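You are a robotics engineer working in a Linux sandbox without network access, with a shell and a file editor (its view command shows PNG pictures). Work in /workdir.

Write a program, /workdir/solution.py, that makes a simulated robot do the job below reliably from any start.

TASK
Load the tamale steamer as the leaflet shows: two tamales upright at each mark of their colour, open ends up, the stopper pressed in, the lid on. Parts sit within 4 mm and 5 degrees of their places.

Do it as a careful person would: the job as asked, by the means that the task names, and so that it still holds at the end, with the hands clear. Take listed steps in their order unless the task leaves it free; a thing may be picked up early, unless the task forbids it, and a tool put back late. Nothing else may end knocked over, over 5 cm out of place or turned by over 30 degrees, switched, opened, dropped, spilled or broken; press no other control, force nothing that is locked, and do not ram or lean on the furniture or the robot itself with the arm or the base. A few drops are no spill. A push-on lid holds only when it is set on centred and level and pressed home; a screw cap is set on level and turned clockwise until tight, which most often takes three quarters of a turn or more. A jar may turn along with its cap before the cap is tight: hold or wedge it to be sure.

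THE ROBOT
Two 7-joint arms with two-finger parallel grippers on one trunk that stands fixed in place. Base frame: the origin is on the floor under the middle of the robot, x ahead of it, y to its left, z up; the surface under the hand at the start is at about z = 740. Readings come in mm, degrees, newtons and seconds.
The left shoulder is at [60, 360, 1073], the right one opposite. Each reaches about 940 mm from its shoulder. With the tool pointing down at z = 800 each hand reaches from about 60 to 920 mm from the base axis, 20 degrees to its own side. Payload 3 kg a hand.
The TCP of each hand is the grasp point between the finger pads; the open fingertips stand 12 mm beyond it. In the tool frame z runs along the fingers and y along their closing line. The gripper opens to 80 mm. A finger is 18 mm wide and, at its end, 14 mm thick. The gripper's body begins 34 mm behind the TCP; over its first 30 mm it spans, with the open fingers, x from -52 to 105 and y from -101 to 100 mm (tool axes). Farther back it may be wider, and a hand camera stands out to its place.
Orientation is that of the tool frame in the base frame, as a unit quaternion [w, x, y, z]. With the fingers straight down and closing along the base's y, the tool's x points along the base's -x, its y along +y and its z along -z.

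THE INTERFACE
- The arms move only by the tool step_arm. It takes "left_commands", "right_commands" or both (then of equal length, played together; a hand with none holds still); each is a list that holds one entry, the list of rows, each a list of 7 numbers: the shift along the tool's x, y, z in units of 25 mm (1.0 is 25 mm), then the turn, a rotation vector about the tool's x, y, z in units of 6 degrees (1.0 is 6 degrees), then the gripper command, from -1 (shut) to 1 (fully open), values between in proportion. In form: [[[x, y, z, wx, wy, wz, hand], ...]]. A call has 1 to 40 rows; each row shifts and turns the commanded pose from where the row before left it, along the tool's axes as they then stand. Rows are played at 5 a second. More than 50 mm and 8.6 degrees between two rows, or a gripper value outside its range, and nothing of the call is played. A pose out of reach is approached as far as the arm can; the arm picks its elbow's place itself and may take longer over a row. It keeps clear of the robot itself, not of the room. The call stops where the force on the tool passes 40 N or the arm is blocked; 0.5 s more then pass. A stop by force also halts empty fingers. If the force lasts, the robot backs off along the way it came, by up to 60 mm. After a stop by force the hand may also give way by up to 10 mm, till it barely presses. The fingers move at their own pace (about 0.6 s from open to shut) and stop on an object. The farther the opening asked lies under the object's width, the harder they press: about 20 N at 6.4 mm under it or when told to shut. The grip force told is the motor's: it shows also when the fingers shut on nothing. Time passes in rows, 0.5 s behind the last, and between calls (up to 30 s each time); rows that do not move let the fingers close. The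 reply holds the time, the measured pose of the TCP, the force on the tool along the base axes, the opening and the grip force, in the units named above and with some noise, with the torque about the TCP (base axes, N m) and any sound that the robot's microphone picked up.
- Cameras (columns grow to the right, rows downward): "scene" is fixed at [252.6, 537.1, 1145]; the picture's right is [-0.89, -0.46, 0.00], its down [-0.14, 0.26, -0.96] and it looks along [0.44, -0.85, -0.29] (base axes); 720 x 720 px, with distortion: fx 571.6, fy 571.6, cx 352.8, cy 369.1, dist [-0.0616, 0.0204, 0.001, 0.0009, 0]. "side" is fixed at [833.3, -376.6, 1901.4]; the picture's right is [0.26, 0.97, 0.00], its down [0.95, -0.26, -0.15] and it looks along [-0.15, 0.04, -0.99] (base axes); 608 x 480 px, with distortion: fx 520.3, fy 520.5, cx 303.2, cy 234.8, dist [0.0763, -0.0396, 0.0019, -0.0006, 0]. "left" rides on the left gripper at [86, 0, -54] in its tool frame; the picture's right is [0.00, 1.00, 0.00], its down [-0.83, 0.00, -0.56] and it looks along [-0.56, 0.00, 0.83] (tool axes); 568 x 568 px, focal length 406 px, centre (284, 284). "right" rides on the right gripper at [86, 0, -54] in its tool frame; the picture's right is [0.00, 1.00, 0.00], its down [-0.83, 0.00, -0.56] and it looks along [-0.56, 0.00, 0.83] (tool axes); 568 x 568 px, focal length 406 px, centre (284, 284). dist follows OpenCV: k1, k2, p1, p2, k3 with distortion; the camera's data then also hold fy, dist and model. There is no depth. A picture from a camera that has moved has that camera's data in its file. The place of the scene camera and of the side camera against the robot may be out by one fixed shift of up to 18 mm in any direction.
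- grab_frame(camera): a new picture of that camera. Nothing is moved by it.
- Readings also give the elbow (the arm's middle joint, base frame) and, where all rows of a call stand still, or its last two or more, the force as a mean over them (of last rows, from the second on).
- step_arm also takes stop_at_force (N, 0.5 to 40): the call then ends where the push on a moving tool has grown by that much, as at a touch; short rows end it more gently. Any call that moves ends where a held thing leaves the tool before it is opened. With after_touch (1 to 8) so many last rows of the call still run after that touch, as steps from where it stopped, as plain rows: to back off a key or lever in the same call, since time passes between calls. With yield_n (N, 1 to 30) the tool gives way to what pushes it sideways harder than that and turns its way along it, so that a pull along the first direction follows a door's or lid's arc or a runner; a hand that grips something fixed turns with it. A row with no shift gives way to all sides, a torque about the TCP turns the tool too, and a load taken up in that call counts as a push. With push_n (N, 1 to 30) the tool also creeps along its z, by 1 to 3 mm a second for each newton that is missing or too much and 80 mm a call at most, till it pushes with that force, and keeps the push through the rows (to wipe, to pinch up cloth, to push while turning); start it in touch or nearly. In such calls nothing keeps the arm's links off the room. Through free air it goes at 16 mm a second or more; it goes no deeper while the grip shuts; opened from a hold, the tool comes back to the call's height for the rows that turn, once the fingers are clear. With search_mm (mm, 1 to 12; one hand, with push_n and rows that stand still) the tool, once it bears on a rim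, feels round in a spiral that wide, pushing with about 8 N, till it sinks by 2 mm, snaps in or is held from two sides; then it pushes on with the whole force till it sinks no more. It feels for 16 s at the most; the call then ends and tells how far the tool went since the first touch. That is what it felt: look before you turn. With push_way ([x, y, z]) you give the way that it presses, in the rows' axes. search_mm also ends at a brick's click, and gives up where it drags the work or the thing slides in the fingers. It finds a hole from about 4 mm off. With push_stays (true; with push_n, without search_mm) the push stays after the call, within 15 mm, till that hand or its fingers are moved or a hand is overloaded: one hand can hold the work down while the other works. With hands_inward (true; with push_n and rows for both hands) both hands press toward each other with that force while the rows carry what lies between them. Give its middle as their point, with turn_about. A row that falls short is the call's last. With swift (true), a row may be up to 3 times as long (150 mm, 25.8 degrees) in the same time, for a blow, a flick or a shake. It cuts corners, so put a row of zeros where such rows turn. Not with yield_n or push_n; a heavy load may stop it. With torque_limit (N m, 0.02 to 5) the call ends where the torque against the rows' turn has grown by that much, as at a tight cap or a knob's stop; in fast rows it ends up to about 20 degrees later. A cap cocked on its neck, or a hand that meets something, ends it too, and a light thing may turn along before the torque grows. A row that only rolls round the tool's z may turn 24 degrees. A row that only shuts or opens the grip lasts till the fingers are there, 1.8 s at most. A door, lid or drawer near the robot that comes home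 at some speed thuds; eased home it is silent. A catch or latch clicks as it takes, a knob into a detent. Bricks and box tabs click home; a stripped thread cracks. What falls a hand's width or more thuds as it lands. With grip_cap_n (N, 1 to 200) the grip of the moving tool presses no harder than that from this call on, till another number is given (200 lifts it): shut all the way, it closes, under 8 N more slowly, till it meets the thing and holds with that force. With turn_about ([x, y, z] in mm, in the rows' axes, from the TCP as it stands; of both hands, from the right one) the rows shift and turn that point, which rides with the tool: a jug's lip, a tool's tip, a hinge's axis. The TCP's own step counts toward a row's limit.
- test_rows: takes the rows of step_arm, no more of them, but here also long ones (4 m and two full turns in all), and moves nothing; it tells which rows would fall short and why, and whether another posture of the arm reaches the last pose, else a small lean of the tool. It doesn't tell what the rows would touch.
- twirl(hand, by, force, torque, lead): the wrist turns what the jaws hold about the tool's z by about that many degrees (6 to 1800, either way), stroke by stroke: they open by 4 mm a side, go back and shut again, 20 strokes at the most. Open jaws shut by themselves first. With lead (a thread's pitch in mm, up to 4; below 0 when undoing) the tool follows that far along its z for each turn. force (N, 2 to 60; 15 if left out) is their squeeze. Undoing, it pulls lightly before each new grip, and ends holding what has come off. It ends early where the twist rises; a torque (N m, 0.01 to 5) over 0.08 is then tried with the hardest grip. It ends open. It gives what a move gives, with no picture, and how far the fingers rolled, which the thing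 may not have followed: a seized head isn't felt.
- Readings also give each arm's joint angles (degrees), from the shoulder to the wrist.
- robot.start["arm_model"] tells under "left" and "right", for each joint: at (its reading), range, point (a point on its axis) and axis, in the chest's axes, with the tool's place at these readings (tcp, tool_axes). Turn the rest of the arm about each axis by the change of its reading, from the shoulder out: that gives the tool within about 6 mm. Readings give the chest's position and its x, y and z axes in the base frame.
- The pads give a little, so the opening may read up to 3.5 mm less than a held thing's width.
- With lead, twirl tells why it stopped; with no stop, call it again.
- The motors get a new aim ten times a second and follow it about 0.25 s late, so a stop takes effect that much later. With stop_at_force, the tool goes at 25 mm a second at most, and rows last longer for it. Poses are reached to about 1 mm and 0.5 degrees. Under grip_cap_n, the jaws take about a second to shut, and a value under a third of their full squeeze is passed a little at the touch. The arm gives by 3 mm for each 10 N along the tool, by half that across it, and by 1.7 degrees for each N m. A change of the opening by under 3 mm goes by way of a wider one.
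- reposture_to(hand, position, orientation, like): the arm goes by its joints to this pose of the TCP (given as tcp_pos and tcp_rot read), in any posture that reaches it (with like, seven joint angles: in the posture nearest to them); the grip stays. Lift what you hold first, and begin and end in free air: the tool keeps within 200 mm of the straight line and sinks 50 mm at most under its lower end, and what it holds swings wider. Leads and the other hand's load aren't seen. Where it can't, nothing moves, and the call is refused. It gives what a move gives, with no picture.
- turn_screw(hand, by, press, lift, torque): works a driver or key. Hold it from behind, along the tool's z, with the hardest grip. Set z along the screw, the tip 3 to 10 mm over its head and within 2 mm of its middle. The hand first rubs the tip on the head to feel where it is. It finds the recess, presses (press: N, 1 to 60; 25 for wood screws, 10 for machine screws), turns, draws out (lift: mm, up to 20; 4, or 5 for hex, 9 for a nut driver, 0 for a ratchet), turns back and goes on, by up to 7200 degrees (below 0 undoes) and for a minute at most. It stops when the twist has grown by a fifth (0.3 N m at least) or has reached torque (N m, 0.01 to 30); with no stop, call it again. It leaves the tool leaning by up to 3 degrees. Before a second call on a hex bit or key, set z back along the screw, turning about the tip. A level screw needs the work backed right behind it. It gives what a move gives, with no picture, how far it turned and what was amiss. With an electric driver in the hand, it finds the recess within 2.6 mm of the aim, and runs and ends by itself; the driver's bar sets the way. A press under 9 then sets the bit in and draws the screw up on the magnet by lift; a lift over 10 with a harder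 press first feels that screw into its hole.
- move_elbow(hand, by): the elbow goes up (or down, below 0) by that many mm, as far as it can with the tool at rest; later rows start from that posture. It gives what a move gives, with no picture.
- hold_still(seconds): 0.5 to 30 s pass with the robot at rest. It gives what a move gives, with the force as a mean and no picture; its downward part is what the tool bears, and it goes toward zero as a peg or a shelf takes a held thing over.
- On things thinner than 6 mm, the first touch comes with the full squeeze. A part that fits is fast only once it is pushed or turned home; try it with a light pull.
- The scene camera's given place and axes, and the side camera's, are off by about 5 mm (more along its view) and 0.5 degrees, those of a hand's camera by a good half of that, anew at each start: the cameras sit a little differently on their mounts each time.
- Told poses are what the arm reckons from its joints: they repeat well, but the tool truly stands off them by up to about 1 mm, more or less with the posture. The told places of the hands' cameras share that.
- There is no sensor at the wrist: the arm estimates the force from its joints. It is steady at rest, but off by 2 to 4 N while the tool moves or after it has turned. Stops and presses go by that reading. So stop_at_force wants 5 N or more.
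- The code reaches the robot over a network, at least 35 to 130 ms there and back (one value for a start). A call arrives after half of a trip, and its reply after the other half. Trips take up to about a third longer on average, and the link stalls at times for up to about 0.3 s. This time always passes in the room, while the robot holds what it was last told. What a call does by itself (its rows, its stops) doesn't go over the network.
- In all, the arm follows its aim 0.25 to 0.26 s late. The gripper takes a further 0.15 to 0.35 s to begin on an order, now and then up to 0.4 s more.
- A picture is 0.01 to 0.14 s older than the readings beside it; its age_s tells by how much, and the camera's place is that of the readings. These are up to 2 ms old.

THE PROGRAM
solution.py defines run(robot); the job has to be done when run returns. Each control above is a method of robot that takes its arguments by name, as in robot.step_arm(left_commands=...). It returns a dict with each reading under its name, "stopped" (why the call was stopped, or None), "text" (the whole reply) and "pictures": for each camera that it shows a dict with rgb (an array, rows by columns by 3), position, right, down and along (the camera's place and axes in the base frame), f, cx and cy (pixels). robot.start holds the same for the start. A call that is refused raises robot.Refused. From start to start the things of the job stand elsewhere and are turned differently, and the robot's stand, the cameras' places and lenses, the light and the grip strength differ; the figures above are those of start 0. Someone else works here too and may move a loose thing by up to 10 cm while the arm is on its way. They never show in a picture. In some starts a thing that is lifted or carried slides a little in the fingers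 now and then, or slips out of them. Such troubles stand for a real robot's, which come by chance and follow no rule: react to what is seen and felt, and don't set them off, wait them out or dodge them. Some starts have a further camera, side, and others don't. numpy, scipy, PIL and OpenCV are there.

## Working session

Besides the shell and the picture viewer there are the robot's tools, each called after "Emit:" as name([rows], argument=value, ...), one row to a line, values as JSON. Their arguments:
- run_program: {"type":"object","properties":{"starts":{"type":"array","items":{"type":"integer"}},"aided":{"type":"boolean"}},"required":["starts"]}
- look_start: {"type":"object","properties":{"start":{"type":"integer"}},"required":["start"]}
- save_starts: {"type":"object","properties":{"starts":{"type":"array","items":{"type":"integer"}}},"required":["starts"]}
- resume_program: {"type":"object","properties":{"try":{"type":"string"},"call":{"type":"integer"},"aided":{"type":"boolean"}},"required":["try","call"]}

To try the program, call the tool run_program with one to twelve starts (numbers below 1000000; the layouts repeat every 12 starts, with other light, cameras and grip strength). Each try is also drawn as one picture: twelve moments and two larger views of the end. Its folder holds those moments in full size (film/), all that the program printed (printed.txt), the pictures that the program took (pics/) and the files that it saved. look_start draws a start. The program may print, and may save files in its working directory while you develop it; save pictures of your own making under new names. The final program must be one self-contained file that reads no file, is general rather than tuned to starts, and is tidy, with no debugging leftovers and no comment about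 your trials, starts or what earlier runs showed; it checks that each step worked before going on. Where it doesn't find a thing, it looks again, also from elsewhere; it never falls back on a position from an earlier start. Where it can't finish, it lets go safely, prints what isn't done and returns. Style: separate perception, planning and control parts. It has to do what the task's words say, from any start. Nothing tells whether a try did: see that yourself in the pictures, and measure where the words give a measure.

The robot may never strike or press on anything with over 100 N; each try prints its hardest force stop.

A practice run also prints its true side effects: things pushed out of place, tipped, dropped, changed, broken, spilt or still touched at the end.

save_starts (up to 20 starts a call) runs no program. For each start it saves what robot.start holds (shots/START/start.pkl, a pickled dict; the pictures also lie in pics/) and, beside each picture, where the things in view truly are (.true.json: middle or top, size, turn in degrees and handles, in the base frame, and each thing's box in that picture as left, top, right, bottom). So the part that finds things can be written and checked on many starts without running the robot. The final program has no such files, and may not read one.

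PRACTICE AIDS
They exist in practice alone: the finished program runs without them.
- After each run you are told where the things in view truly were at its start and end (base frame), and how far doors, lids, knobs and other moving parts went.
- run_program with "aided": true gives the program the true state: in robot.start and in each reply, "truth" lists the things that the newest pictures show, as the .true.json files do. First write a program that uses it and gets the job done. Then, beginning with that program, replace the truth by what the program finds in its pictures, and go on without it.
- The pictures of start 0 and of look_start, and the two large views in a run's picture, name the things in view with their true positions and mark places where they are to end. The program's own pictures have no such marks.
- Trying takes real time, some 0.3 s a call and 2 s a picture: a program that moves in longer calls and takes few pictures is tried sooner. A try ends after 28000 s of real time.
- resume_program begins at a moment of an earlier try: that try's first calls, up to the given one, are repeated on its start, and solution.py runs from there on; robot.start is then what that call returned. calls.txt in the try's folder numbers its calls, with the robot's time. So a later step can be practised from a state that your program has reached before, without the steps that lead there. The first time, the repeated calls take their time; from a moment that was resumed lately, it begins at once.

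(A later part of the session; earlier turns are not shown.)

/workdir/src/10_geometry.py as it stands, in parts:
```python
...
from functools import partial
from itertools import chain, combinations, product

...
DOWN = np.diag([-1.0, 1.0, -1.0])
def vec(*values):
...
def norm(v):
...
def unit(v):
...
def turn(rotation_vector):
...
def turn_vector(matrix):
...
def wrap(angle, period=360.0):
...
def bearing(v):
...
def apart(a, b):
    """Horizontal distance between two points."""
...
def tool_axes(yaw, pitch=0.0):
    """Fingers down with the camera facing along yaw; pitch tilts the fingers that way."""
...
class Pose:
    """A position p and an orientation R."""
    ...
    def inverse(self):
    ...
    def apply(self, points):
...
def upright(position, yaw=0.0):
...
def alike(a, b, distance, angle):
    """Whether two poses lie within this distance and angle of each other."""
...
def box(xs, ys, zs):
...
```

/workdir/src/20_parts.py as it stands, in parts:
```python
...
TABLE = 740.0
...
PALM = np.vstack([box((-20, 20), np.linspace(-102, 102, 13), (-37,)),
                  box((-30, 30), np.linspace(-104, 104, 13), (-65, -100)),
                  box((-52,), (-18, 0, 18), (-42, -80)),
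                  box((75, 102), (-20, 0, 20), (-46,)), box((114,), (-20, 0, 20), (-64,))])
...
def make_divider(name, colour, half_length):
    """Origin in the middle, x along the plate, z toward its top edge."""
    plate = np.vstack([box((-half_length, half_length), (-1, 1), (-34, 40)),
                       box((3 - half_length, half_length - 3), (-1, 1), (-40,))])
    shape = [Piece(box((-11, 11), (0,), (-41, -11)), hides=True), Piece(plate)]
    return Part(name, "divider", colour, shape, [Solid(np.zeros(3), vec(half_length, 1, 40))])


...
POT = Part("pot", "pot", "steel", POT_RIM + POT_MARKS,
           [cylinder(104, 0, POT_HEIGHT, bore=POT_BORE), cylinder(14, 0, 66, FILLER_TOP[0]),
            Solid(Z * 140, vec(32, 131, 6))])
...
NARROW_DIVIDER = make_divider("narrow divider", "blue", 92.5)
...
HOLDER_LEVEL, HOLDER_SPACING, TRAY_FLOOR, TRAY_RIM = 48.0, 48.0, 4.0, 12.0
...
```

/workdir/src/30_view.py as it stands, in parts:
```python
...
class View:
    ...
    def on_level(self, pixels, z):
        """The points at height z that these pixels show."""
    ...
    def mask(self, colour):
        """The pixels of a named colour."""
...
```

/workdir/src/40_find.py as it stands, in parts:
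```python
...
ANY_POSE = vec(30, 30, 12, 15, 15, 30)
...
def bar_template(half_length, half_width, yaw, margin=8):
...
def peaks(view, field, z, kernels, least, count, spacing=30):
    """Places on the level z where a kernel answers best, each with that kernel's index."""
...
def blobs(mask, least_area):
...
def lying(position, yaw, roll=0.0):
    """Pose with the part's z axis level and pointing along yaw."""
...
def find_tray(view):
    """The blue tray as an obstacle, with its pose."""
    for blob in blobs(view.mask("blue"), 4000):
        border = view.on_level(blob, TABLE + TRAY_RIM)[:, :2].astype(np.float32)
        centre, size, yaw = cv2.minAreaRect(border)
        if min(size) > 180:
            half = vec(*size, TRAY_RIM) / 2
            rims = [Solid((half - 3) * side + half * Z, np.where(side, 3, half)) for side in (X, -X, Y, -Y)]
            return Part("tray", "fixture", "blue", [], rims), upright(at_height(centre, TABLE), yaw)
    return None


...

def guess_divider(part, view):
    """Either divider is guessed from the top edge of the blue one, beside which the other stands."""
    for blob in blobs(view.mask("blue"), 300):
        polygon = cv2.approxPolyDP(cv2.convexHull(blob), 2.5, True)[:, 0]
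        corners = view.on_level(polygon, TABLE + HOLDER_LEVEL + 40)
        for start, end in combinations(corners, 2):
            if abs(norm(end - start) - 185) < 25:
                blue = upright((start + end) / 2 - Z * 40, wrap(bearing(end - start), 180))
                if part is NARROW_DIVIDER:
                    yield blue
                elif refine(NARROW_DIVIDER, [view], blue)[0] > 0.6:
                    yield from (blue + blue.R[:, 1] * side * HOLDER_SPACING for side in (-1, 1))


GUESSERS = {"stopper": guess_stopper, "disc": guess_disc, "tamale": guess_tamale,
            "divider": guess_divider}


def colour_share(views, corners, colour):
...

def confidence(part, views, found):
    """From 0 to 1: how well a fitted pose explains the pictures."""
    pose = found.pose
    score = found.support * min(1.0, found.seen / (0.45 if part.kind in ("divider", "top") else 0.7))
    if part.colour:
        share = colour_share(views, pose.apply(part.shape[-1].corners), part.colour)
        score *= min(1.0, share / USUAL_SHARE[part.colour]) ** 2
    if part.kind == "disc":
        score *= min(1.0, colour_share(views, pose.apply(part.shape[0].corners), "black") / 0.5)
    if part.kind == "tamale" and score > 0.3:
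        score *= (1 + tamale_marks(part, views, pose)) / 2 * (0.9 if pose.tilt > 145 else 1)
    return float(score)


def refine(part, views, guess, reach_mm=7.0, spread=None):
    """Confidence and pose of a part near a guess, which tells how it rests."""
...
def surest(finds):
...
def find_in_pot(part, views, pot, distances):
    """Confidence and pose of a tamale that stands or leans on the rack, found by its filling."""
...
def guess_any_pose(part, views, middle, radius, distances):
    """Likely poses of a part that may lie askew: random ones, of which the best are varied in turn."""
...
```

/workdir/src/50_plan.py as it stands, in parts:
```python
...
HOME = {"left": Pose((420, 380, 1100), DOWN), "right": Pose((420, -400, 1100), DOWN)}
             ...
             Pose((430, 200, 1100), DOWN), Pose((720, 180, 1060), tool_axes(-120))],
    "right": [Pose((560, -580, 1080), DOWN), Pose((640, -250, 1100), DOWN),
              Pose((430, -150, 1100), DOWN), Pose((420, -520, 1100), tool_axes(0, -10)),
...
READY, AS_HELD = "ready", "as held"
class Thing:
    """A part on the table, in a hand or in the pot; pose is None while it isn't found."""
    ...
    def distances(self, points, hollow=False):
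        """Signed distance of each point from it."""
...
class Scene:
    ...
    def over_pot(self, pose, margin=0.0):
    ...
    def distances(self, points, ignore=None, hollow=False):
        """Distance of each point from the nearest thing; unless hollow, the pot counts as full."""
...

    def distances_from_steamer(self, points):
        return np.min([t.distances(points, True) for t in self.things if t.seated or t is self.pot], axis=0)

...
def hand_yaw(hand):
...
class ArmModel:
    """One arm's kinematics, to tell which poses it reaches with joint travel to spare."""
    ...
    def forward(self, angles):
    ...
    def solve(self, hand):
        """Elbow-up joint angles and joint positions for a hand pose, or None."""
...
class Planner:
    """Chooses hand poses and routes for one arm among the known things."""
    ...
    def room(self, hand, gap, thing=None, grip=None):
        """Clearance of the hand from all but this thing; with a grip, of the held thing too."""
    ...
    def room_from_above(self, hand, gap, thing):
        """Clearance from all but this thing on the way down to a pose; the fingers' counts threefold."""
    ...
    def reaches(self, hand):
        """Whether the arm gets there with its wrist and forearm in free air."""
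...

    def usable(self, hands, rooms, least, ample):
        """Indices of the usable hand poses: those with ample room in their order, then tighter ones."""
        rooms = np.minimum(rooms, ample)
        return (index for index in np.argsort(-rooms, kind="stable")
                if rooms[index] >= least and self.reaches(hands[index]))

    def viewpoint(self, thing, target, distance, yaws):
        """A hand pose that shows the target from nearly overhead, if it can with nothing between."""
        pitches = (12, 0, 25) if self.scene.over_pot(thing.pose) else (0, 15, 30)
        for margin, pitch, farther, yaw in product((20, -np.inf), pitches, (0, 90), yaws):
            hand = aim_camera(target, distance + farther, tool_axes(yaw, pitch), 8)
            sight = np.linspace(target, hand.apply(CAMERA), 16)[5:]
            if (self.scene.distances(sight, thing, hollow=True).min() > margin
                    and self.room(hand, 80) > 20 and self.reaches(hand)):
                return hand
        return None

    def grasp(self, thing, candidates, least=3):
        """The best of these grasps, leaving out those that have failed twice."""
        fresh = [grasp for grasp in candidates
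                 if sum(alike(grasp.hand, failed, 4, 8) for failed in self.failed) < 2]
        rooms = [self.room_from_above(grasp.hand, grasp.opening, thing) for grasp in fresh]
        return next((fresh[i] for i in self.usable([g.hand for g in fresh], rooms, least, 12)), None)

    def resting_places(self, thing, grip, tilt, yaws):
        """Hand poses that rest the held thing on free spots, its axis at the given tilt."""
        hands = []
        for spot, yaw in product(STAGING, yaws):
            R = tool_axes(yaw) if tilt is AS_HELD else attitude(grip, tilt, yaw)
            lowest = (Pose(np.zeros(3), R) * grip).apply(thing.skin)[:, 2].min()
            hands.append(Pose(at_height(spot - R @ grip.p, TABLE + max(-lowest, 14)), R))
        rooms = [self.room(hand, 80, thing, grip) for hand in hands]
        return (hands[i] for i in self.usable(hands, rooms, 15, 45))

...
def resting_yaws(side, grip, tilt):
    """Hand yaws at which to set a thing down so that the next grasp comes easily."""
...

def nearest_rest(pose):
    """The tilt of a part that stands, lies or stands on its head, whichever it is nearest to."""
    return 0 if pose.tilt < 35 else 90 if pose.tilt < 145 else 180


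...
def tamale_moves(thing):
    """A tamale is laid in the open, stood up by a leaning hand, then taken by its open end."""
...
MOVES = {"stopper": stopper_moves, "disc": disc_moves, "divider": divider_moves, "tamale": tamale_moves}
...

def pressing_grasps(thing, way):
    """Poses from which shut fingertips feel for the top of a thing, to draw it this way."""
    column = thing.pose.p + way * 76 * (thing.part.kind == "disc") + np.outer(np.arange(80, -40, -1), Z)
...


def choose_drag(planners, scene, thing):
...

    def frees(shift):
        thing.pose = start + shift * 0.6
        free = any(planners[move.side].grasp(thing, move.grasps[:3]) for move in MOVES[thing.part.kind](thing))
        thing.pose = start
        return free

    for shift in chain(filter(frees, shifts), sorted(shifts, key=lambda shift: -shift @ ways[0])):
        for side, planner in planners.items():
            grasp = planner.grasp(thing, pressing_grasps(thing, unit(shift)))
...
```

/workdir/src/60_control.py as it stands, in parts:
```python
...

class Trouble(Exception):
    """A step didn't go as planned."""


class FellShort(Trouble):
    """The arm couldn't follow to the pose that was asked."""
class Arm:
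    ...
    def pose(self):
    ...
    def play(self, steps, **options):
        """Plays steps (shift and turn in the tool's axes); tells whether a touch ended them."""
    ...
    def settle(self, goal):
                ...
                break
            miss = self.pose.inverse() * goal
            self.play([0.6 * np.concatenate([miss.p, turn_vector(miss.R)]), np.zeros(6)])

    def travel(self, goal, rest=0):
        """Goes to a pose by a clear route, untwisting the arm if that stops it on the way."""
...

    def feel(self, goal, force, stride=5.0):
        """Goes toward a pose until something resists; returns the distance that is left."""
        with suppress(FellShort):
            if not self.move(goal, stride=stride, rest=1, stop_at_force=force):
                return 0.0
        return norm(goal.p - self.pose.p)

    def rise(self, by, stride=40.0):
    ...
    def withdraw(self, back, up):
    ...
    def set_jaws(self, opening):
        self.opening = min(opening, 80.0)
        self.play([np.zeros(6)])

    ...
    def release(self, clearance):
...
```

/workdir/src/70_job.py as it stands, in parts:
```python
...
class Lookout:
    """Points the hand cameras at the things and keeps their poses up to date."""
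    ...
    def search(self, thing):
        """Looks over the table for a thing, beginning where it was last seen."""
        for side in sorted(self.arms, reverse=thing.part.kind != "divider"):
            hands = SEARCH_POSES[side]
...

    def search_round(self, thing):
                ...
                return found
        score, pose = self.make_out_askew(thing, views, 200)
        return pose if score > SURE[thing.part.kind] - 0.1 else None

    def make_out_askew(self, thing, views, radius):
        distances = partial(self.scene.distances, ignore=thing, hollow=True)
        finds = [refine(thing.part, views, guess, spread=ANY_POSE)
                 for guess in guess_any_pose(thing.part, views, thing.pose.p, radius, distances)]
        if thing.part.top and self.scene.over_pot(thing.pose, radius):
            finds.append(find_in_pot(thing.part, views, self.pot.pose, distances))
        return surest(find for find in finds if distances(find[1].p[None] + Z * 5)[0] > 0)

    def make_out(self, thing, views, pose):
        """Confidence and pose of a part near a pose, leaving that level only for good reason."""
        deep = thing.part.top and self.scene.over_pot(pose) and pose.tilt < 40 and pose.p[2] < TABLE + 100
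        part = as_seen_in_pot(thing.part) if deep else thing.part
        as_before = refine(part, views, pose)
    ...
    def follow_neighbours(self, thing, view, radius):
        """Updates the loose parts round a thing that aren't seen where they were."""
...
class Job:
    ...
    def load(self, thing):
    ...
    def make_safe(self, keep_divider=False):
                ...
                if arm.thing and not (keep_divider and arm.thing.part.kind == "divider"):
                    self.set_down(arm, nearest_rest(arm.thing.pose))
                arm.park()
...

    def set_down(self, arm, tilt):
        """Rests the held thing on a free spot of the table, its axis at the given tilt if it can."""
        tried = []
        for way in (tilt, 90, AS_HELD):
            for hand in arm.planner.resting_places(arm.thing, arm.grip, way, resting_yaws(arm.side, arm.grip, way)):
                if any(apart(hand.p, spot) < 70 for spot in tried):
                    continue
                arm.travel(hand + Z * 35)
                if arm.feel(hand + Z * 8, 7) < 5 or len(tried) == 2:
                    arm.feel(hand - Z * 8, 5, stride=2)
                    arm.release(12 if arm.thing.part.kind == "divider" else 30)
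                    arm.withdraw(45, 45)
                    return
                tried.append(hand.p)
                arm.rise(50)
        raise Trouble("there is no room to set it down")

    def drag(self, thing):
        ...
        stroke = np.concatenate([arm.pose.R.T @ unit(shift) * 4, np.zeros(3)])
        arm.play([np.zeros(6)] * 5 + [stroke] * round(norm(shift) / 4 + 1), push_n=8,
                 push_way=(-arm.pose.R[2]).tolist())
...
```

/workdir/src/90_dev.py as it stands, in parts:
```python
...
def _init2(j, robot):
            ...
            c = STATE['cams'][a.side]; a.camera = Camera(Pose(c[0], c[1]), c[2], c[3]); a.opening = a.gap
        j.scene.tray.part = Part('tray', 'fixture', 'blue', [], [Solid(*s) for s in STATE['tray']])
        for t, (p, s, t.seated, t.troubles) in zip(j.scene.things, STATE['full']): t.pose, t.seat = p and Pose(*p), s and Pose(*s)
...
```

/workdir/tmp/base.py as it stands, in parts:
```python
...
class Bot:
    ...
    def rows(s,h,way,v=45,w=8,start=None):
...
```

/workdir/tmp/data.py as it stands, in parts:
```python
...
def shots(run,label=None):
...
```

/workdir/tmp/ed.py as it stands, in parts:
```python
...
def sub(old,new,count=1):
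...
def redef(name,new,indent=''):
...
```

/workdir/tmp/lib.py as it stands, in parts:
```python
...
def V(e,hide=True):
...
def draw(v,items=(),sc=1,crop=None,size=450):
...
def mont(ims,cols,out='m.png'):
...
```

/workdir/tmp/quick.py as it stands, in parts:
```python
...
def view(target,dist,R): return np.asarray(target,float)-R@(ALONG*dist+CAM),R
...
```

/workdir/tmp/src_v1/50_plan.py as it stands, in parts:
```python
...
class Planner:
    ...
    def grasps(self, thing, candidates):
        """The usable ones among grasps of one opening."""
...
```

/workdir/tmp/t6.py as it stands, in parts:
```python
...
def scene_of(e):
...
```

View /workdir/tmp/m.png

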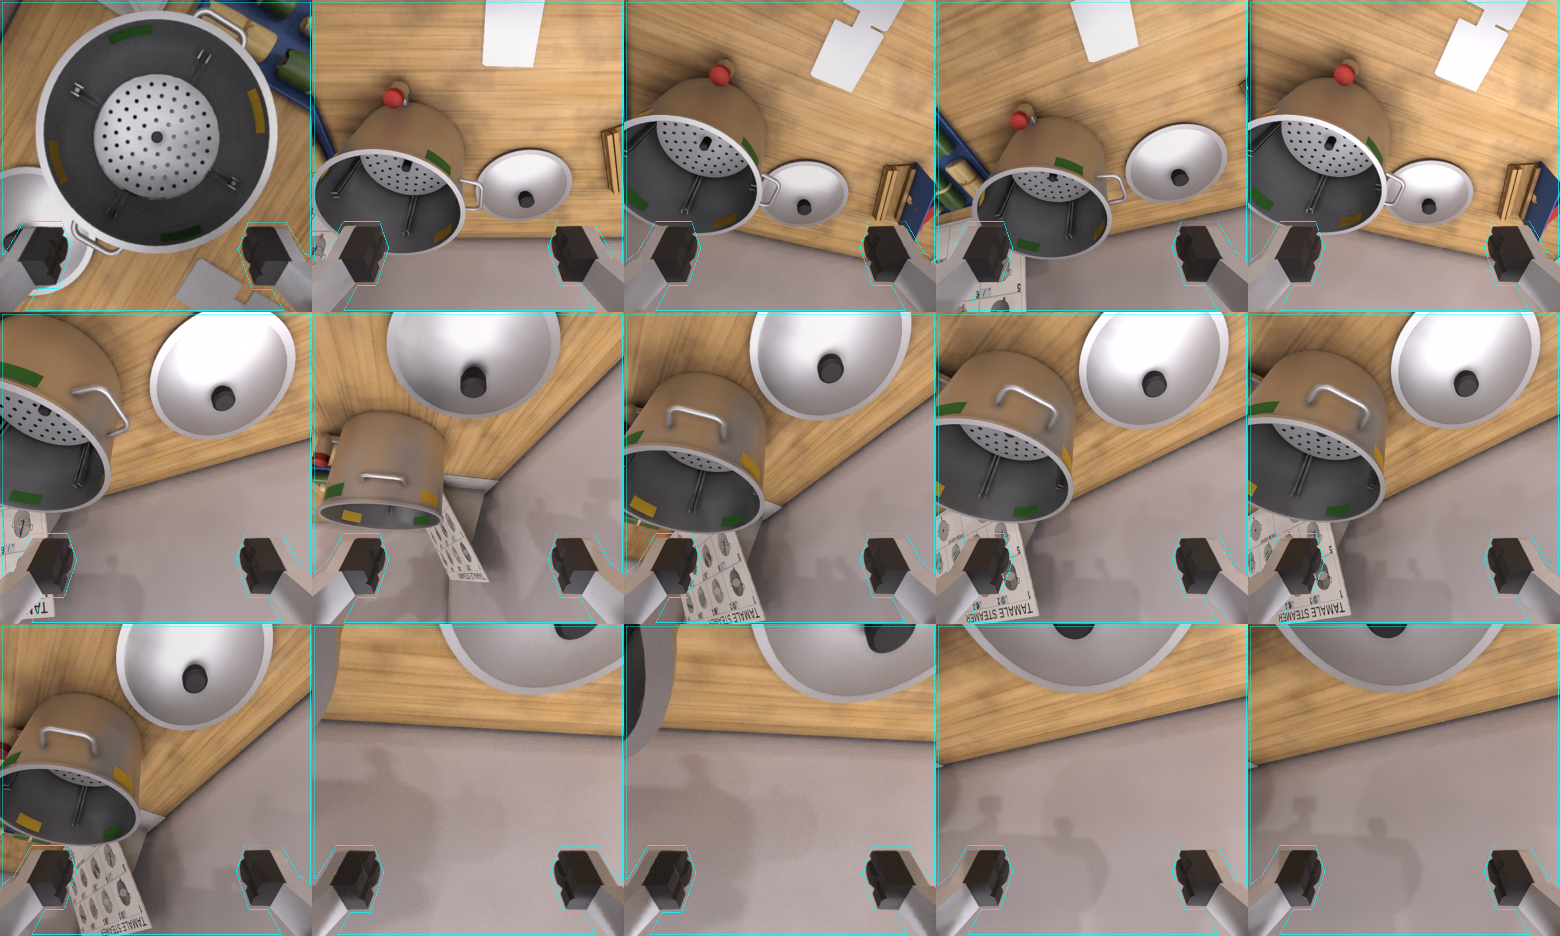

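```bash
cd /workdir/tmp; grep -n "def scene_of" -A8 t6.py; cat > t.py <<'E'
from lib import *
S=shots('020_start14')
last={}
for e in S:
    for i,(p,s,st,tr_) in enumerate(e['full']):
        if p and 12<=i<16:
            if i in last and norm(p[0]-last[i])>8: print(e['n'],i,last[i],p[0],Pose(*p).tilt)
            last[i]=p[0]
st=pickle.load(open('/workdir/shots/2/start.pkl','rb')); m=ArmModel(st,'right')
pot=Thing(POT); pot.pose=upright(vec(764.4,-241,739.4))
for a,tcp in (([-8,38,18,111,-23,73,-2],(529,-318.7,780.6)),([-14,40,24,111,-27,74,0],(525,-319.6,777.4))):
    t,P,A=m.forward(vec(*a)); print(t.p,tcp); print(P[3:],pot.distances(P[3:]))
    print(pot.distances(np.linspace(P[3],P[5],6)),pot.distances(t.apply(np.outer(np.arange(-60,-300,-30),Z))),pot.distances(t.apply(PALM)).min())
    print(t.inverse().apply(P[3:]))
ims=[]
for r in ('020_start14','020_start10'):
    v=[V(e) for e in shots(r)[:4] if e['cam']=='right'][0]; ims+=[draw(v,sc=.8),cv2.resize(np.uint8(v.mask('blue')*255),None,fx=.8,fy=.8)[...,None].repeat(3,2)]
mont(ims,4)
E
python3 t.py
```

```text
4:def scene_of(e):
5-    sc=Scene(); sc.tray.part=Part('tray','fixture','blue',[],[Solid(*s) for s in e['tray']])
6-    for t,(p,s,t.seated,t.troubles) in zip(sc.things,e['full']): t.pose,t.seat=p and Pose(*p),s and Pose(*s)
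7-    return sc
8-if __name__=='__main__':
9-  ims=[]
10-  for run in sys.argv[1].split(','):
11-    vs=views(run,'dataset')
12-    for i in range(0,len(vs),3):
[ 532.14 -319.49  782.88] (529, -318.7, 780.6)
[[ 317.52 -370.29 1273.93]
 [ 585.22 -286.64  998.88]
 [ 585.22 -286.64  998.88]
 [ 587.88 -290.01  860.49]] [520.33 128.22 128.22  78.83]
[520.33 441.81 363.31 284.84 206.44 128.22] [84.39 78.41 66.91 48.56 38.22 48.13 69.8  93.09] 26.56210980478584
[[ 475.97   48.97 -246.62]
 [  87.85    3.13 -206.94]
 [  87.85    3.13 -206.94]
 [  -0.03    0.07 -100.  ]]
[ 528.74 -322.02  776.73] (525, -319.6, 777.4)
[[ 321.33 -390.41 1266.85]
 [ 585.17 -293.35  992.47]
 [ 585.17 -293.35  992.47]
 [ 585.06 -292.79  854.03]] [516.92 124.52 124.52  77.5 ]
[516.92 438.39 359.87 281.36 202.89 124.52] [86.77 78.06 70.25 51.69 37.13 42.44 62.88 86.08] 29.88749796414417
[[ 477.35   37.54 -242.15]
 [  87.9     0.07 -206.94]
 [  87.9     0.07 -206.94]
 [  -0.03    0.07 -100.  ]]
```

View /workdir/tmp/m.png

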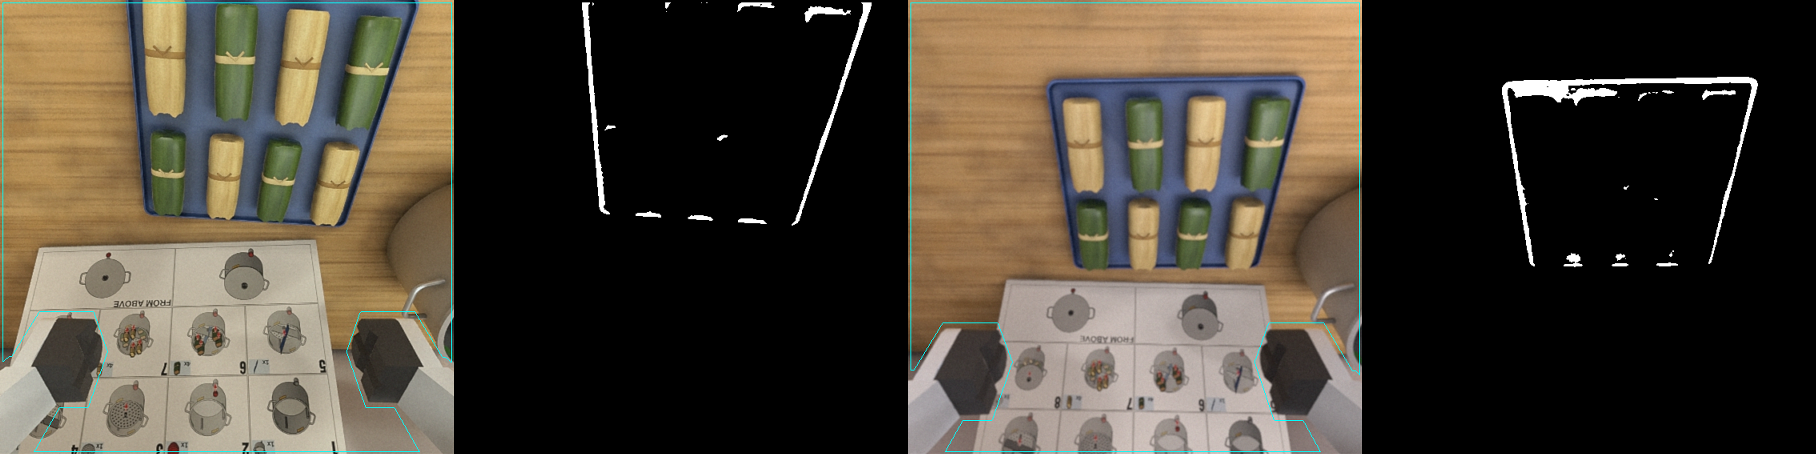

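```bash
cd /workdir/tmp; cat > t.py <<'E'
from lib import *
S=shots('020_start14')
last={}
for e in S:
    if 500<e['n']<610:
      for i,(p,s,st,tr_) in enumerate(e['full']):
        if p:
            if i in last and (norm(p[0]-last[i][0])>8 or st!=last[i][1]): print(e['n'],i,last[i],p[0],round(Pose(*p).tilt),st,Pose(*p).R[:,2])
            last[i]=p[0],st
for r,pts in (('020_start14',[(255,160),(330,175),(400,190),(243,240)]),('020_start10',[(255,160),(330,175),(400,190),(263,240)])):
    v=[V(e) for e in shots(r)[:4] if e['cam']=='right'][0]
    print([(round(float(v.redness[y,x]),2),round(float(v.blueness[y,x]),2)) for x,y in pts+[(200,330)]])
E
python3 t.py
```

```text
515 8 (array([ 823.6 , -265.03,  971.39]), False) [ 822.07 -266.23  827.65] 0 False [-0.  0.  1.]
517 8 (array([ 822.07, -266.23,  827.65]), False) [ 821.89 -265.69  827.17] 0 True [0. 0. 1.]
529 11 (array([ 653.22, -656.34,  759.8 ]), False) [ 632.06 -573.26  820.08] 90 False [0.99 0.16 0.  ]
531 11 (array([ 632.06, -573.26,  820.08]), False) [ 637.07 -663.89  758.37] 90 False [ 1.   -0.07 -0.  ]
545 11 (array([ 636.46, -662.96,  758.91]), False) [ 585.56 -437.46  823.2 ] 90 False [0.9  0.44 0.  ]
547 11 (array([ 585.56, -437.46,  823.2 ]), False) [ 597.9  -476.98  761.3 ] 90 False [ 0.79 -0.61 -0.  ]
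562 11 (array([ 598.23, -472.83,  763.01]), False) [500.83 -59.92 762.64] 90 False [0.5  0.86 0.  ]
577 11 (array([504.15, -61.98, 760.24]), False) [440.4  -60.26 762.48] 90 False [0.5  0.86 0.  ]
590 11 (array([441.95, -61.34, 760.45]), False) [560.63 -59.87 762.28] 90 False [ 0.5   0.87 -0.  ]
603 11 (array([561.75, -60.43, 760.01]), False) [440.43 -60.01 761.8 ] 90 False [0.5  0.86 0.  ]
[(-0.34, 0.64), (-0.37, 0.68), (-0.32, 0.65), (-0.34, 0.61), (-0.15, 0.33)]
[(-0.34, 0.63), (-0.32, 0.62), (-0.31, 0.61), (-0.35, 0.66), (0.03, -0.05)]
```

```bash
cd /workdir/tmp; sed -i "s/\[Solid(\*s) for s in e\['tray'\]\]/[Solid(*s) for s in e['tray'] or []]/" t6.py; sed -i "s/for s in STATE\['tray'\]\]/for s in STATE['tray'] or []]/" ../src/90_dev.py; cat > t.py <<'E'
from lib import *
from t6 import scene_of
S=shots('020_start14'); st=pickle.load(open('/workdir/shots/2/start.pkl','rb'))
e=[e for e in S if e['n']==592][0]; sc=scene_of(e)
print([(t.part.name[:5],t.pose.p.round(),t.seated) for t in sc.things if t.pose and not t.seated])
from unittest.mock import Mock
vs=[V(x) for x in S if x['n'] in (592,590)][::-1]; th=sc.things[11]; L=Lookout(sc,{})
s,p=L.make_out(th,vs,th.pose); th.pose=p; print(s,p.p,p.R)
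P=Planner(ArmModel(st,'right'),sc,HOME['left'].p)
m=next(tamale_moves(th)); g=m.grasps[0]; print(m.tilt,g.hand.p,P.room_from_above(g.hand,g.opening,th),P.reaches(g.hand))
E
python3 t.py;  grep -v '^$' ../runs/020_start14/printed.txt | awk -F'[][ ]+' '$2>563&&$2<578' | cut -c1-120
```

```text
[('pot', array([ 769., -240.,  739.]), False), ('holde', array([631., 133., 740.]), False), ('banan', array([562., -60., 760.]), False), ('corn ', array([ 668., -446.,  759.]), False), ('corn ', array([ 658., -583.,  760.]), False), ('corn ', array([ 523., -646.,  759.]), False), ('corn ', array([ 533., -506.,  759.]), False), ('lid', array([848.,  -2., 738.]), False)]
0.8612627216052108 [561.39 -60.2  760.5 ] [[ 0.4   0.77  0.5 ]
 [-0.23 -0.44  0.87]
 [ 0.89 -0.46 -0.  ]]
0 [566.38 -51.53 762.49] 65.93081716135666 False
  [564 1169] locate banana [503.6 -61.6 761. ] yaw -30 tilt 89.8 err [-0.4  0.4 -0. ] (150.0 90) score 0.86
  [565 1172] !! step_arm right [503.4, -61.4, 812.6] [-0.8, -0.9, -2.4] [  4.  27.  27. 129. -26.  29.  -8.] ['hardest p
  [566 1174] !! step_arm right [503.2, -61.5, 768.8] [2.2, -0.3, 2.2] [  7.  34.  24. 127. -32.  25.  -4.] ['hardest pre
  [567 1175] !! step_arm right [503.1, -61.7, 767.8] [2.6, -0.6, 2.0] [  7.  34.  24. 127. -32.  25.  -4.] ['hardest pre
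  [568 1176] !! step_arm right [503.8, -61.3, 768.0] [0.4, -0.9, -0.5] [  7.  34.  24. 127. -32.  25.  -4.] ['hardest pr
  [569 1178] !! step_arm right [503.7, -61.1, 768.5] [0.2, 0.2, 1.1] [  7.  34.  24. 127. -32.  25.  -4.] ['hardest pres
  [570 1179] !! step_arm right [504.4, -61.3, 817.6] [0.2, 0.5, -1.5] [  3.  27.  29. 129. -26.  30.  -8.] ['hardest pre
  [571 1180] !! step_arm right [439.3, -59.4, 804.3] [0.6, 1.5, -1.5] [  6.  23.  29. 138. -28.  23.  -2.] ['hardest pre
  [572 1182] !! step_arm right [440.3, -59.4, 776.3] [0.7, -1.2, 1.5] [  9.  28.  24. 137. -32.  21.   2.] ['hardest pre
  [573 1184] !! step_arm right [440.5, -59.7, 770.0] [-1.7, 1.4, -2.0] [ 10.  29.  23. 136. -33.  20.   2.] ['hardest pr
  [574 1186] !! step_arm right [440.5, -59.7, 770.0] [-1.0, 1.6, -2.2] [ 10.  29.  23. 136. -33.  20.   2.] ['hardest pr
  [575 1187] !! step_arm right [439.8, -59.3, 860.1] [-0.9, 1.2, -3.6] [ -0.  14.  36. 140. -17.  30.  -9.] ['hardest pr
  [576 1190] !! step_arm right [430.2, -55.9, 905.5] [-1.2, 5.0, -6.6] [  9.   5.  30. 141.  -5.  35.  63.] ['hardest pr
```

```bash
cd /workdir/tmp; cat >> t.py <<'E'
for x in (440,500,560):
  for z in (758,762.5):
    for yaw in (59,60,61):
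        h=Pose((x+5,-51,z),tool_axes(yaw,-40)); s=P.model.solve(h); h2=Pose((x,-60,z+6),tool_axes(yaw))
        print(x,z,yaw,s and s[0].round(),P.reaches(h),P.reaches(h2), s and sc.distances(s[1][3:]))
E
python3 t.py | tail -18 | awk 'NR%3==0'
```

```text
440 758 61 [ 44.  42.  -1. 105. -12.  72. -11.] True True [540.03 220.66 220.66 113.15]
440 762.5 61 [ 44.  42.  -1. 105. -12.  72. -11.] True True [542.81 224.54 224.54 115.21]
500 758 61 [ 40.  49.  -1.  93. -13.  77. -14.] True True [502.28 198.95 198.95  70.05]
500 762.5 61 [ 40.  48.  -1.  93. -13.  77. -14.] True True [505.   203.2  203.2   73.26]
560 758 61 [ 38.  56.  -2.  78. -14.  83. -18.] False True [460.11 188.31 188.31  53.7 ]
560 762.5 61 [ 38.  56.  -2.  78. -14.  83. -18.] False True [462.62 192.71 192.71  57.84]
```

```bash
cd /workdir/tmp; cat > t.py <<'E'
from lib import *
from t6 import scene_of
S=shots('020_start14'); st=pickle.load(open('/workdir/shots/2/start.pkl','rb'))
for n in (564,579):
    e=[e for e in S if e['n']==n][0]; sc=scene_of(e)
    vs=[V(x) for x in S if x['n'] in (n,n-2)][::-1]; th=sc.things[11]; L=Lookout(sc,{})
    s,p=L.make_out(th,vs,th.pose); th.pose=p; print(s,p.p,p.R[:,2])
    L.follow_neighbours(th,vs[0],130)
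    P=Planner(ArmModel(st,'right'),sc,HOME['left'].p)
    m=next(tamale_moves(th)); g=m.grasps[0]; print(m.tilt,g.hand.p,P.room_from_above(g.hand,g.opening,th),P.reaches(g.hand))
    print([(t.part.name[:5],t.pose.p.round()) for t in sc.things if t.pose and t.seated])
E
python3 t.py
```

```text
0.8629213483146068 [503.61 -61.64 760.98] [0.49 0.87 0.  ]
0 [508.55 -52.94 763.02] 98.4891677124321 False
[('stopp', array([ 642., -239.,  791.])), ('rack', array([ 769., -241.,  749.])), ('wide ', array([ 768., -240.,  816.])), ('narro', array([ 767., -239.,  815.])), ('banan', array([ 822., -266.,  827.])), ('banan', array([ 744., -182.,  827.])), ('banan', array([ 711., -215.,  827.]))]
0.8619306557966585 [441.46 -60.97 761.28] [0.5  0.87 0.  ]
0 [446.47 -52.31 763.29] 132.93998651098715 False
[('stopp', array([ 642., -239.,  791.])), ('rack', array([ 769., -241.,  749.])), ('wide ', array([ 768., -240.,  816.])), ('narro', array([ 767., -239.,  815.])), ('banan', array([ 822., -266.,  827.])), ('banan', array([ 744., -182.,  827.])), ('banan', array([ 711., -215.,  827.]))]
```

```bash
cd /workdir/tmp; cat >> t.py <<'E'
    s=P.model.solve(g.hand); print(s and s[0], hand_yaw(g.hand))
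    elbow, wrist, last = s[1][[3, 5, 6]]
    spine = np.vstack([np.linspace(elbow, wrist, 6), np.linspace(last, g.hand.apply(Z * -130), 3)])
    print(sc.distances(spine), [(t.part.name,t.distances(spine).min().round()) for t in sc.things if t.pose and not t.seated])
E
python3 t.py | grep -v stopp
```

```text
0.8629213483146068 [503.61 -61.64 760.98] [0.49 0.87 0.  ]
0 [508.55 -52.94 763.02] 98.4891677124321 False
[ 39.9   48.2   -1.06  92.68 -13.11  77.37 -14.07] 60.36462309315334
[480.96 413.57 350.85 295.31 242.51 192.43  57.87  72.29  86.9 ] [('pot', np.float64(228.0)), ('holder', np.float64(144.0)), ('banana leaf tamale', np.float64(58.0)), ('corn husk tamale', np.float64(438.0)), ('corn husk tamale', np.float64(568.0)), ('corn husk tamale', np.float64(630.0)), ('corn husk tamale', np.float64(492.0)), ('lid', np.float64(222.0))]
0.8619306557966585 [441.46 -60.97 761.28] [0.5  0.87 0.  ]
0 [446.47 -52.31 763.29] 132.93998651098715 False
[ 43.26  41.85  -0.81 104.94 -11.13  72.16 -10.29] 59.96502126270482
[496.33 427.8  363.36 304.76 247.69 192.73  57.92  72.35  86.97] [('pot', np.float64(274.0)), ('holder', np.float64(172.0)), ('banana leaf tamale', np.float64(58.0)), ('corn husk tamale', np.float64(453.0)), ('corn husk tamale', np.float64(579.0)), ('corn husk tamale', np.float64(627.0)), ('corn husk tamale', np.float64(490.0)), ('lid', np.float64(279.0))]
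```

```bash
cd /workdir/tmp; cat > e.py <<'E'
from ed import *
redef('reaches','''
    def reaches(self, hand, thing):
        """Whether the arm gets there with its wrist and forearm clear of all but this thing."""
        solution = self.model.solve(hand)
        if solution is None:
            return False
        elbow, wrist, last = solution[1][[3, 5, 6]]
        spine = np.vstack([np.linspace(elbow, wrist, 6), np.linspace(last, hand.apply(Z * -240), 6)])
        return (min(self.scene.distances(spine, thing).min(), spine[:, 2].min() - TABLE) > 58
                and min(apart(point, self.other_home) for point in spine) > 215)
''','    ')
sub('def usable(self, hands, rooms, least, ample):','def usable(self, thing, hands, rooms, least, ample):')
sub('self.reaches(hands[index])','self.reaches(hands[index], thing)')
sub('self.room(hand, 80) > 20 and self.reaches(hand)','self.room(hand, 80) > 20 and self.reaches(hand, thing)')
sub('''        return next((fresh[i] for i in self.usable([g.hand for g in fresh], rooms, least, 12)), None)''',
'''        usable = self.usable(thing, [grasp.hand for grasp in fresh], rooms, least, 12)
        return next((fresh[i] for i in usable), None)''')
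sub('self.usable(hands, rooms, 15, 45)','self.usable(thing, hands, rooms, 15, 45)')
sub('''def pressing_grasps(''','''def can_be_taken(planners, thing, pose, moves):
    """Whether one of a thing's first few moves would have a grasp if it were at this pose."""
    before, thing.pose = thing.pose, pose
    free = any(planners[move.side].grasp(thing, move.grasps[:3])
               for move in islice(MOVES[thing.part.kind](thing), moves))
    thing.pose = before
    return free


def choose_resting_places(planners, side, thing, grip, tilt):
    """Hand poses for setting a thing down, first those from which its best move can follow."""
    def places(tilt):
        return planners[side].resting_places(thing, grip, tilt, resting_yaws(side, grip, tilt))

    yield from (hand for hand in places(tilt) if can_be_taken(planners, thing, hand * grip, 1))
    for way in (tilt, 90, AS_HELD):
        yield from places(way)


def pressing_grasps(''')
sub('''
    def frees(shift):
        thing.pose = start + shift * 0.6
        free = any(planners[move.side].grasp(thing, move.grasps[:3]) for move in MOVES[thing.part.kind](thing))
        thing.pose = start
        return free

    for shift in chain(filter(frees, shifts), sorted(''','''    freeing = (shift for shift in shifts if can_be_taken(planners, thing, start + shift * 0.6, 3))
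    for shift in chain(freeing, sorted(''')
sub('chain, combinations, product','chain, combinations, islice, product')
redef('set_down','''
    def set_down(self, arm, tilt):
        """Rests the held thing on a free spot of the table, its axis at the given tilt if it can."""
        tried = []
        for hand in choose_resting_places(self.planners, arm.side, arm.thing, arm.grip, tilt):
            if any(apart(hand.p, spot) < 70 for spot in tried):
                continue
            arm.travel(hand + Z * 35)
            if arm.feel(hand + Z * 8, 7) < 5 or len(tried) == 2:
                arm.feel(hand - Z * 8, 5, stride=2)
                arm.release(12 if arm.thing.part.kind == "divider" else 30)
                arm.withdraw(45, 45)
                return
            tried.append(hand.p)
            arm.rise(50)
        raise Trouble("there is no room to set it down")
''','    ')
sub('box((-half_length, half_length), (-1, 1), (-34, 40))','box(np.linspace(-half_length, half_length, 13), (-1, 1), (-34, 40))')
sub('''    for blob in blobs(view.mask("blue"), 4000):''','''    for blob in blobs(view.clear & (view.blueness - view.redness > 0.8), 4000):''')
sub('Pose((560, -580, 1080), DOWN)','Pose((515, -560, 1080), DOWN)')
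redef('guess_divider','''
def guess_divider(part, view):
    """A standing divider is guessed from the top edge of the blue one, a flat one by its colour."""
    for blob in blobs(view.mask("blue"), 300):
        polygon = cv2.approxPolyDP(cv2.convexHull(blob), 2.5, True)[:, 0]
        corners = view.on_level(polygon, TABLE + HOLDER_LEVEL + 40)
        for start, end in combinations(corners, 2):
            if abs(norm(end - start) - 185) < 25:
                blue = upright((start + end) / 2 - Z * 40, wrap(bearing(end - start), 180))
                if part is NARROW_DIVIDER:
                    yield blue
                elif refine(NARROW_DIVIDER, [view], blue)[0] > 0.6:
                    yield from (blue + blue.R[:, 1] * side * HOLDER_SPACING for side in (-1, 1))
    yaws = range(0, 180, 8)
    bars = [bar_template(94, 40, yaw, 12) for yaw in yaws]
    for place, index in peaks(view, view.blueness > 0.2, TABLE + 1, bars, 0.5, 3, 80):
        yield lying(place, yaws[index] + 90)
''')
sub('''        for side in sorted(self.arms, reverse=thing.part.kind != "divider"):''','''        for side in nearer_hand_first(thing):''',2)
sub('''def nearest_rest(''','''def nearer_hand_first(thing):
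    to_the_left = thing.pose.p[1] > 80 if thing.pose else thing.part.kind == "divider"
    return ("left", "right") if to_the_left else ("right", "left")


def nearest_rest(''')
redef('make_out_askew','''
    def make_out_askew(self, thing, views, radius):
        """Confidence and pose of a part that rests on the table or on other things, at any angle."""
        distances = partial(self.scene.distances, ignore=thing, hollow=True)
        finds = [refine(thing.part, views, guess, spread=ANY_POSE)
                 for guess in guess_any_pose(thing.part, views, thing.pose.p, radius, distances)]
        if thing.part.top and self.scene.over_pot(thing.pose, radius):
            finds.append(find_in_pot(thing.part, views, self.pot.pose, distances))
        if thing.part.kind == "divider":
            finds = [find for find in finds if shows_its_face(find[1], views)]
        return surest(find for find in finds if self.scene.could_rest(thing, find[1]))
''','    ')
sub('''def confidence(''','''def shows_its_face(plate, views):
    """Seen edge on, a plate can't be told from any other straight edge."""
    return any(abs(unit(view.eye.p - plate.p) @ plate.R[:, 1]) > 0.3 for view in views)


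def confidence(''')
sub('''    def distances_from_steamer(''','''    def could_rest(self, thing, pose):
        """Whether at this pose a thing would touch something without sinking into it."""
        skin = pose.apply(thing.skin)
        return abs(min(self.distances(skin, thing, hollow=True).min(), skin[:, 2].min() - TABLE)) < 14

    def distances_from_steamer(''')
redef('move','''
    def steps_through(self, way, stride):
        here, steps = self.pose, []
        for goal in way:
            change = here.inverse() * goal
            swing = turn_vector(change.R)
            count = int(np.ceil(max(norm(change.p) / stride, norm(swing) / 8) - 1e-6))
            steps += [np.concatenate([turn(-swing * i / count) @ change.p, swing]) / count
                      for i in range(count)]
            here = goal
        return steps

    def move(self, *way, stride=40.0, rest=0):
        """Goes through these poses, at most stride mm a row, then rests for some rows."""
        self.play(self.steps_through(way, stride) + [STILL] * rest)
        if not alike(self.pose, way[-1], 8, 4) and alike(self.pose, way[-1], 20, 4):
            self.play(self.steps_through(way[-1:], stride) + [STILL] * rest)
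        if not alike(self.pose, way[-1], 8, 4):
            raise FellShort(f"the {self.side} hand fell short of its aim")
''','    ')
redef('feel','''
    def feel(self, goal, force, stride=5.0):
        """Goes toward a pose until something resists; returns the distance that is left."""
        self.play(self.steps_through([goal], stride) + [STILL], stop_at_force=force)
        return norm(goal.p - self.pose.p)
''','    ')
sub('''turn_vector(miss.R)]), np.zeros(6)])''','''turn_vector(miss.R)]), STILL])''')
sub('self.play([np.zeros(6)])','self.play([STILL])')
sub('arm.play([np.zeros(6)] * 5','arm.play([STILL] * 5')
sub('''

class Trouble(Exception):''','''
STILL = np.zeros(6)


class Trouble(Exception):''')
E
python3 e.py; cat t3.py | head -50; grep -n "feel(" ../src/70_job.py | cut -c1-140
```

```text
# offline planning check with true layouts
from lib import *
import time
st=pickle.load(open('/workdir/shots/1/start.pkl','rb'))
for s in range(12):
    T={}
    for f in glob.glob(f'/workdir/shots/{s}/pics/*.true.json'):
        t=json.load(open(f)); t=t if isinstance(t,list) else t.get('things',t)
        for x in t: T[x['name'],tuple(x['centre'])]=x
    T=list(T.values()); g=lambda n:[t for t in T if n in t['name']]
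    sc=Scene(); P={k:Planner(ArmModel(st,k),sc,HOME[OTHER[k]].p) for k in OTHER}
    sc.pot.pose=Pose((765,-290 if s==0 else -240,740))
    sc.stopper.pose=Pose(g('stopper')[0]['centre']); sc.rack.pose=Pose(at_height(g('steaming rack')[0]['centre'],740)); sc.lid.pose=Pose(at_height(g('steamer lid')[0]['centre'],740))
    for th,n in((sc.wide,'wide'),(sc.narrow,'narrow')): th.pose=upright(g(n)[0]['centre'],g(n)[0]['yaw'])
    sc.holder.pose=upright(at_height((sc.wide.pose.p+sc.narrow.pose.p)/2,740),sc.wide.pose.yaw)
    for th,t in zip(sc.tamales,g('banana')+g('corn husk')): th.pose=lying(t['centre'],t['yaw']-90)
    c=np.mean([t.pose.p for t in sc.tamales if t.pose],0); sc.tray.part=Part('tray','fixture','blue',[],[Solid(137*e+Z*6,np.where(e,3,vec(140,140,6))) for e in (X,-X,Y,-Y)]); sc.tray.pose=upright(at_height(c,740),sc.tamales[0].pose.yaw-2); sc.leaflet.pose=leaflet_behind(sc.tray)
    out=[]; t0=time.time()
    while th:=sc.next_part():
        if th.pose:
            a,b=viewing_yaws(th); tgt=at_height(th.pose.p,np.clip(th.pose.p[2],755,792))
            vs=[next((k[0]+'%d'%hand_yaw(h) for k in sorted(P,reverse=th.part.kind!='divider') if (h:=P[k].viewpoint(th,tgt,VIEW_DISTANCE[th.part.kind],around(y,30)[:7]))),'NONE') for y in (a,b)]
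            r=next((m.side[0]+'%d/%d'%(hand_yaw(gr.hand),180-gr.hand.tilt) for m in MOVES[th.part.kind](th) if (gr:=P[m.side].grasp(th,m.grasps))),None)
            if not r: d=choose_drag(P,sc,th); r='drag %s %d %d'%(d[0],bearing(d[2]),norm(d[2])) if d[0] else 'NONE'
            if th is sc.lid or 'NONE' in r+str(vs) or (th.part.kind=='tamale' and not r.endswith('/0')): out.append(th.part.name[:2]+':'+','.join(vs)+'>'+r)
        th.seated=True; th.pose=None
    print(s,*out,'%.0fs'%(time.time()-t0))
326:        if arm.feel(grasp.hand, 8) > 3:
330:            arm.feel(grasp.hand - Z * grasp.probe, 6, stride=1)
346:            if arm.feel(hand + Z * 8, 7) < 5 or len(tried) == 2:
347:                arm.feel(hand - Z * 8, 5, stride=2)
380:        if right.feel(hand, 8) > 3:
405:                arm.feel(hand - Z * 15, force, stride=1.5)
427:                short = arm.feel(hand - Z * 16, 18, stride=1.5) - 16
429:                short = arm.feel(hand + Z * (rim + 3.5 - hand.apply(PALM)[:, 2].min()), 7, stride=4)
450:            if arm.feel(hand + Z * 8, 7) < 2:
456:        arm.feel(hand - Z * 5, 5, stride=1.5)
```

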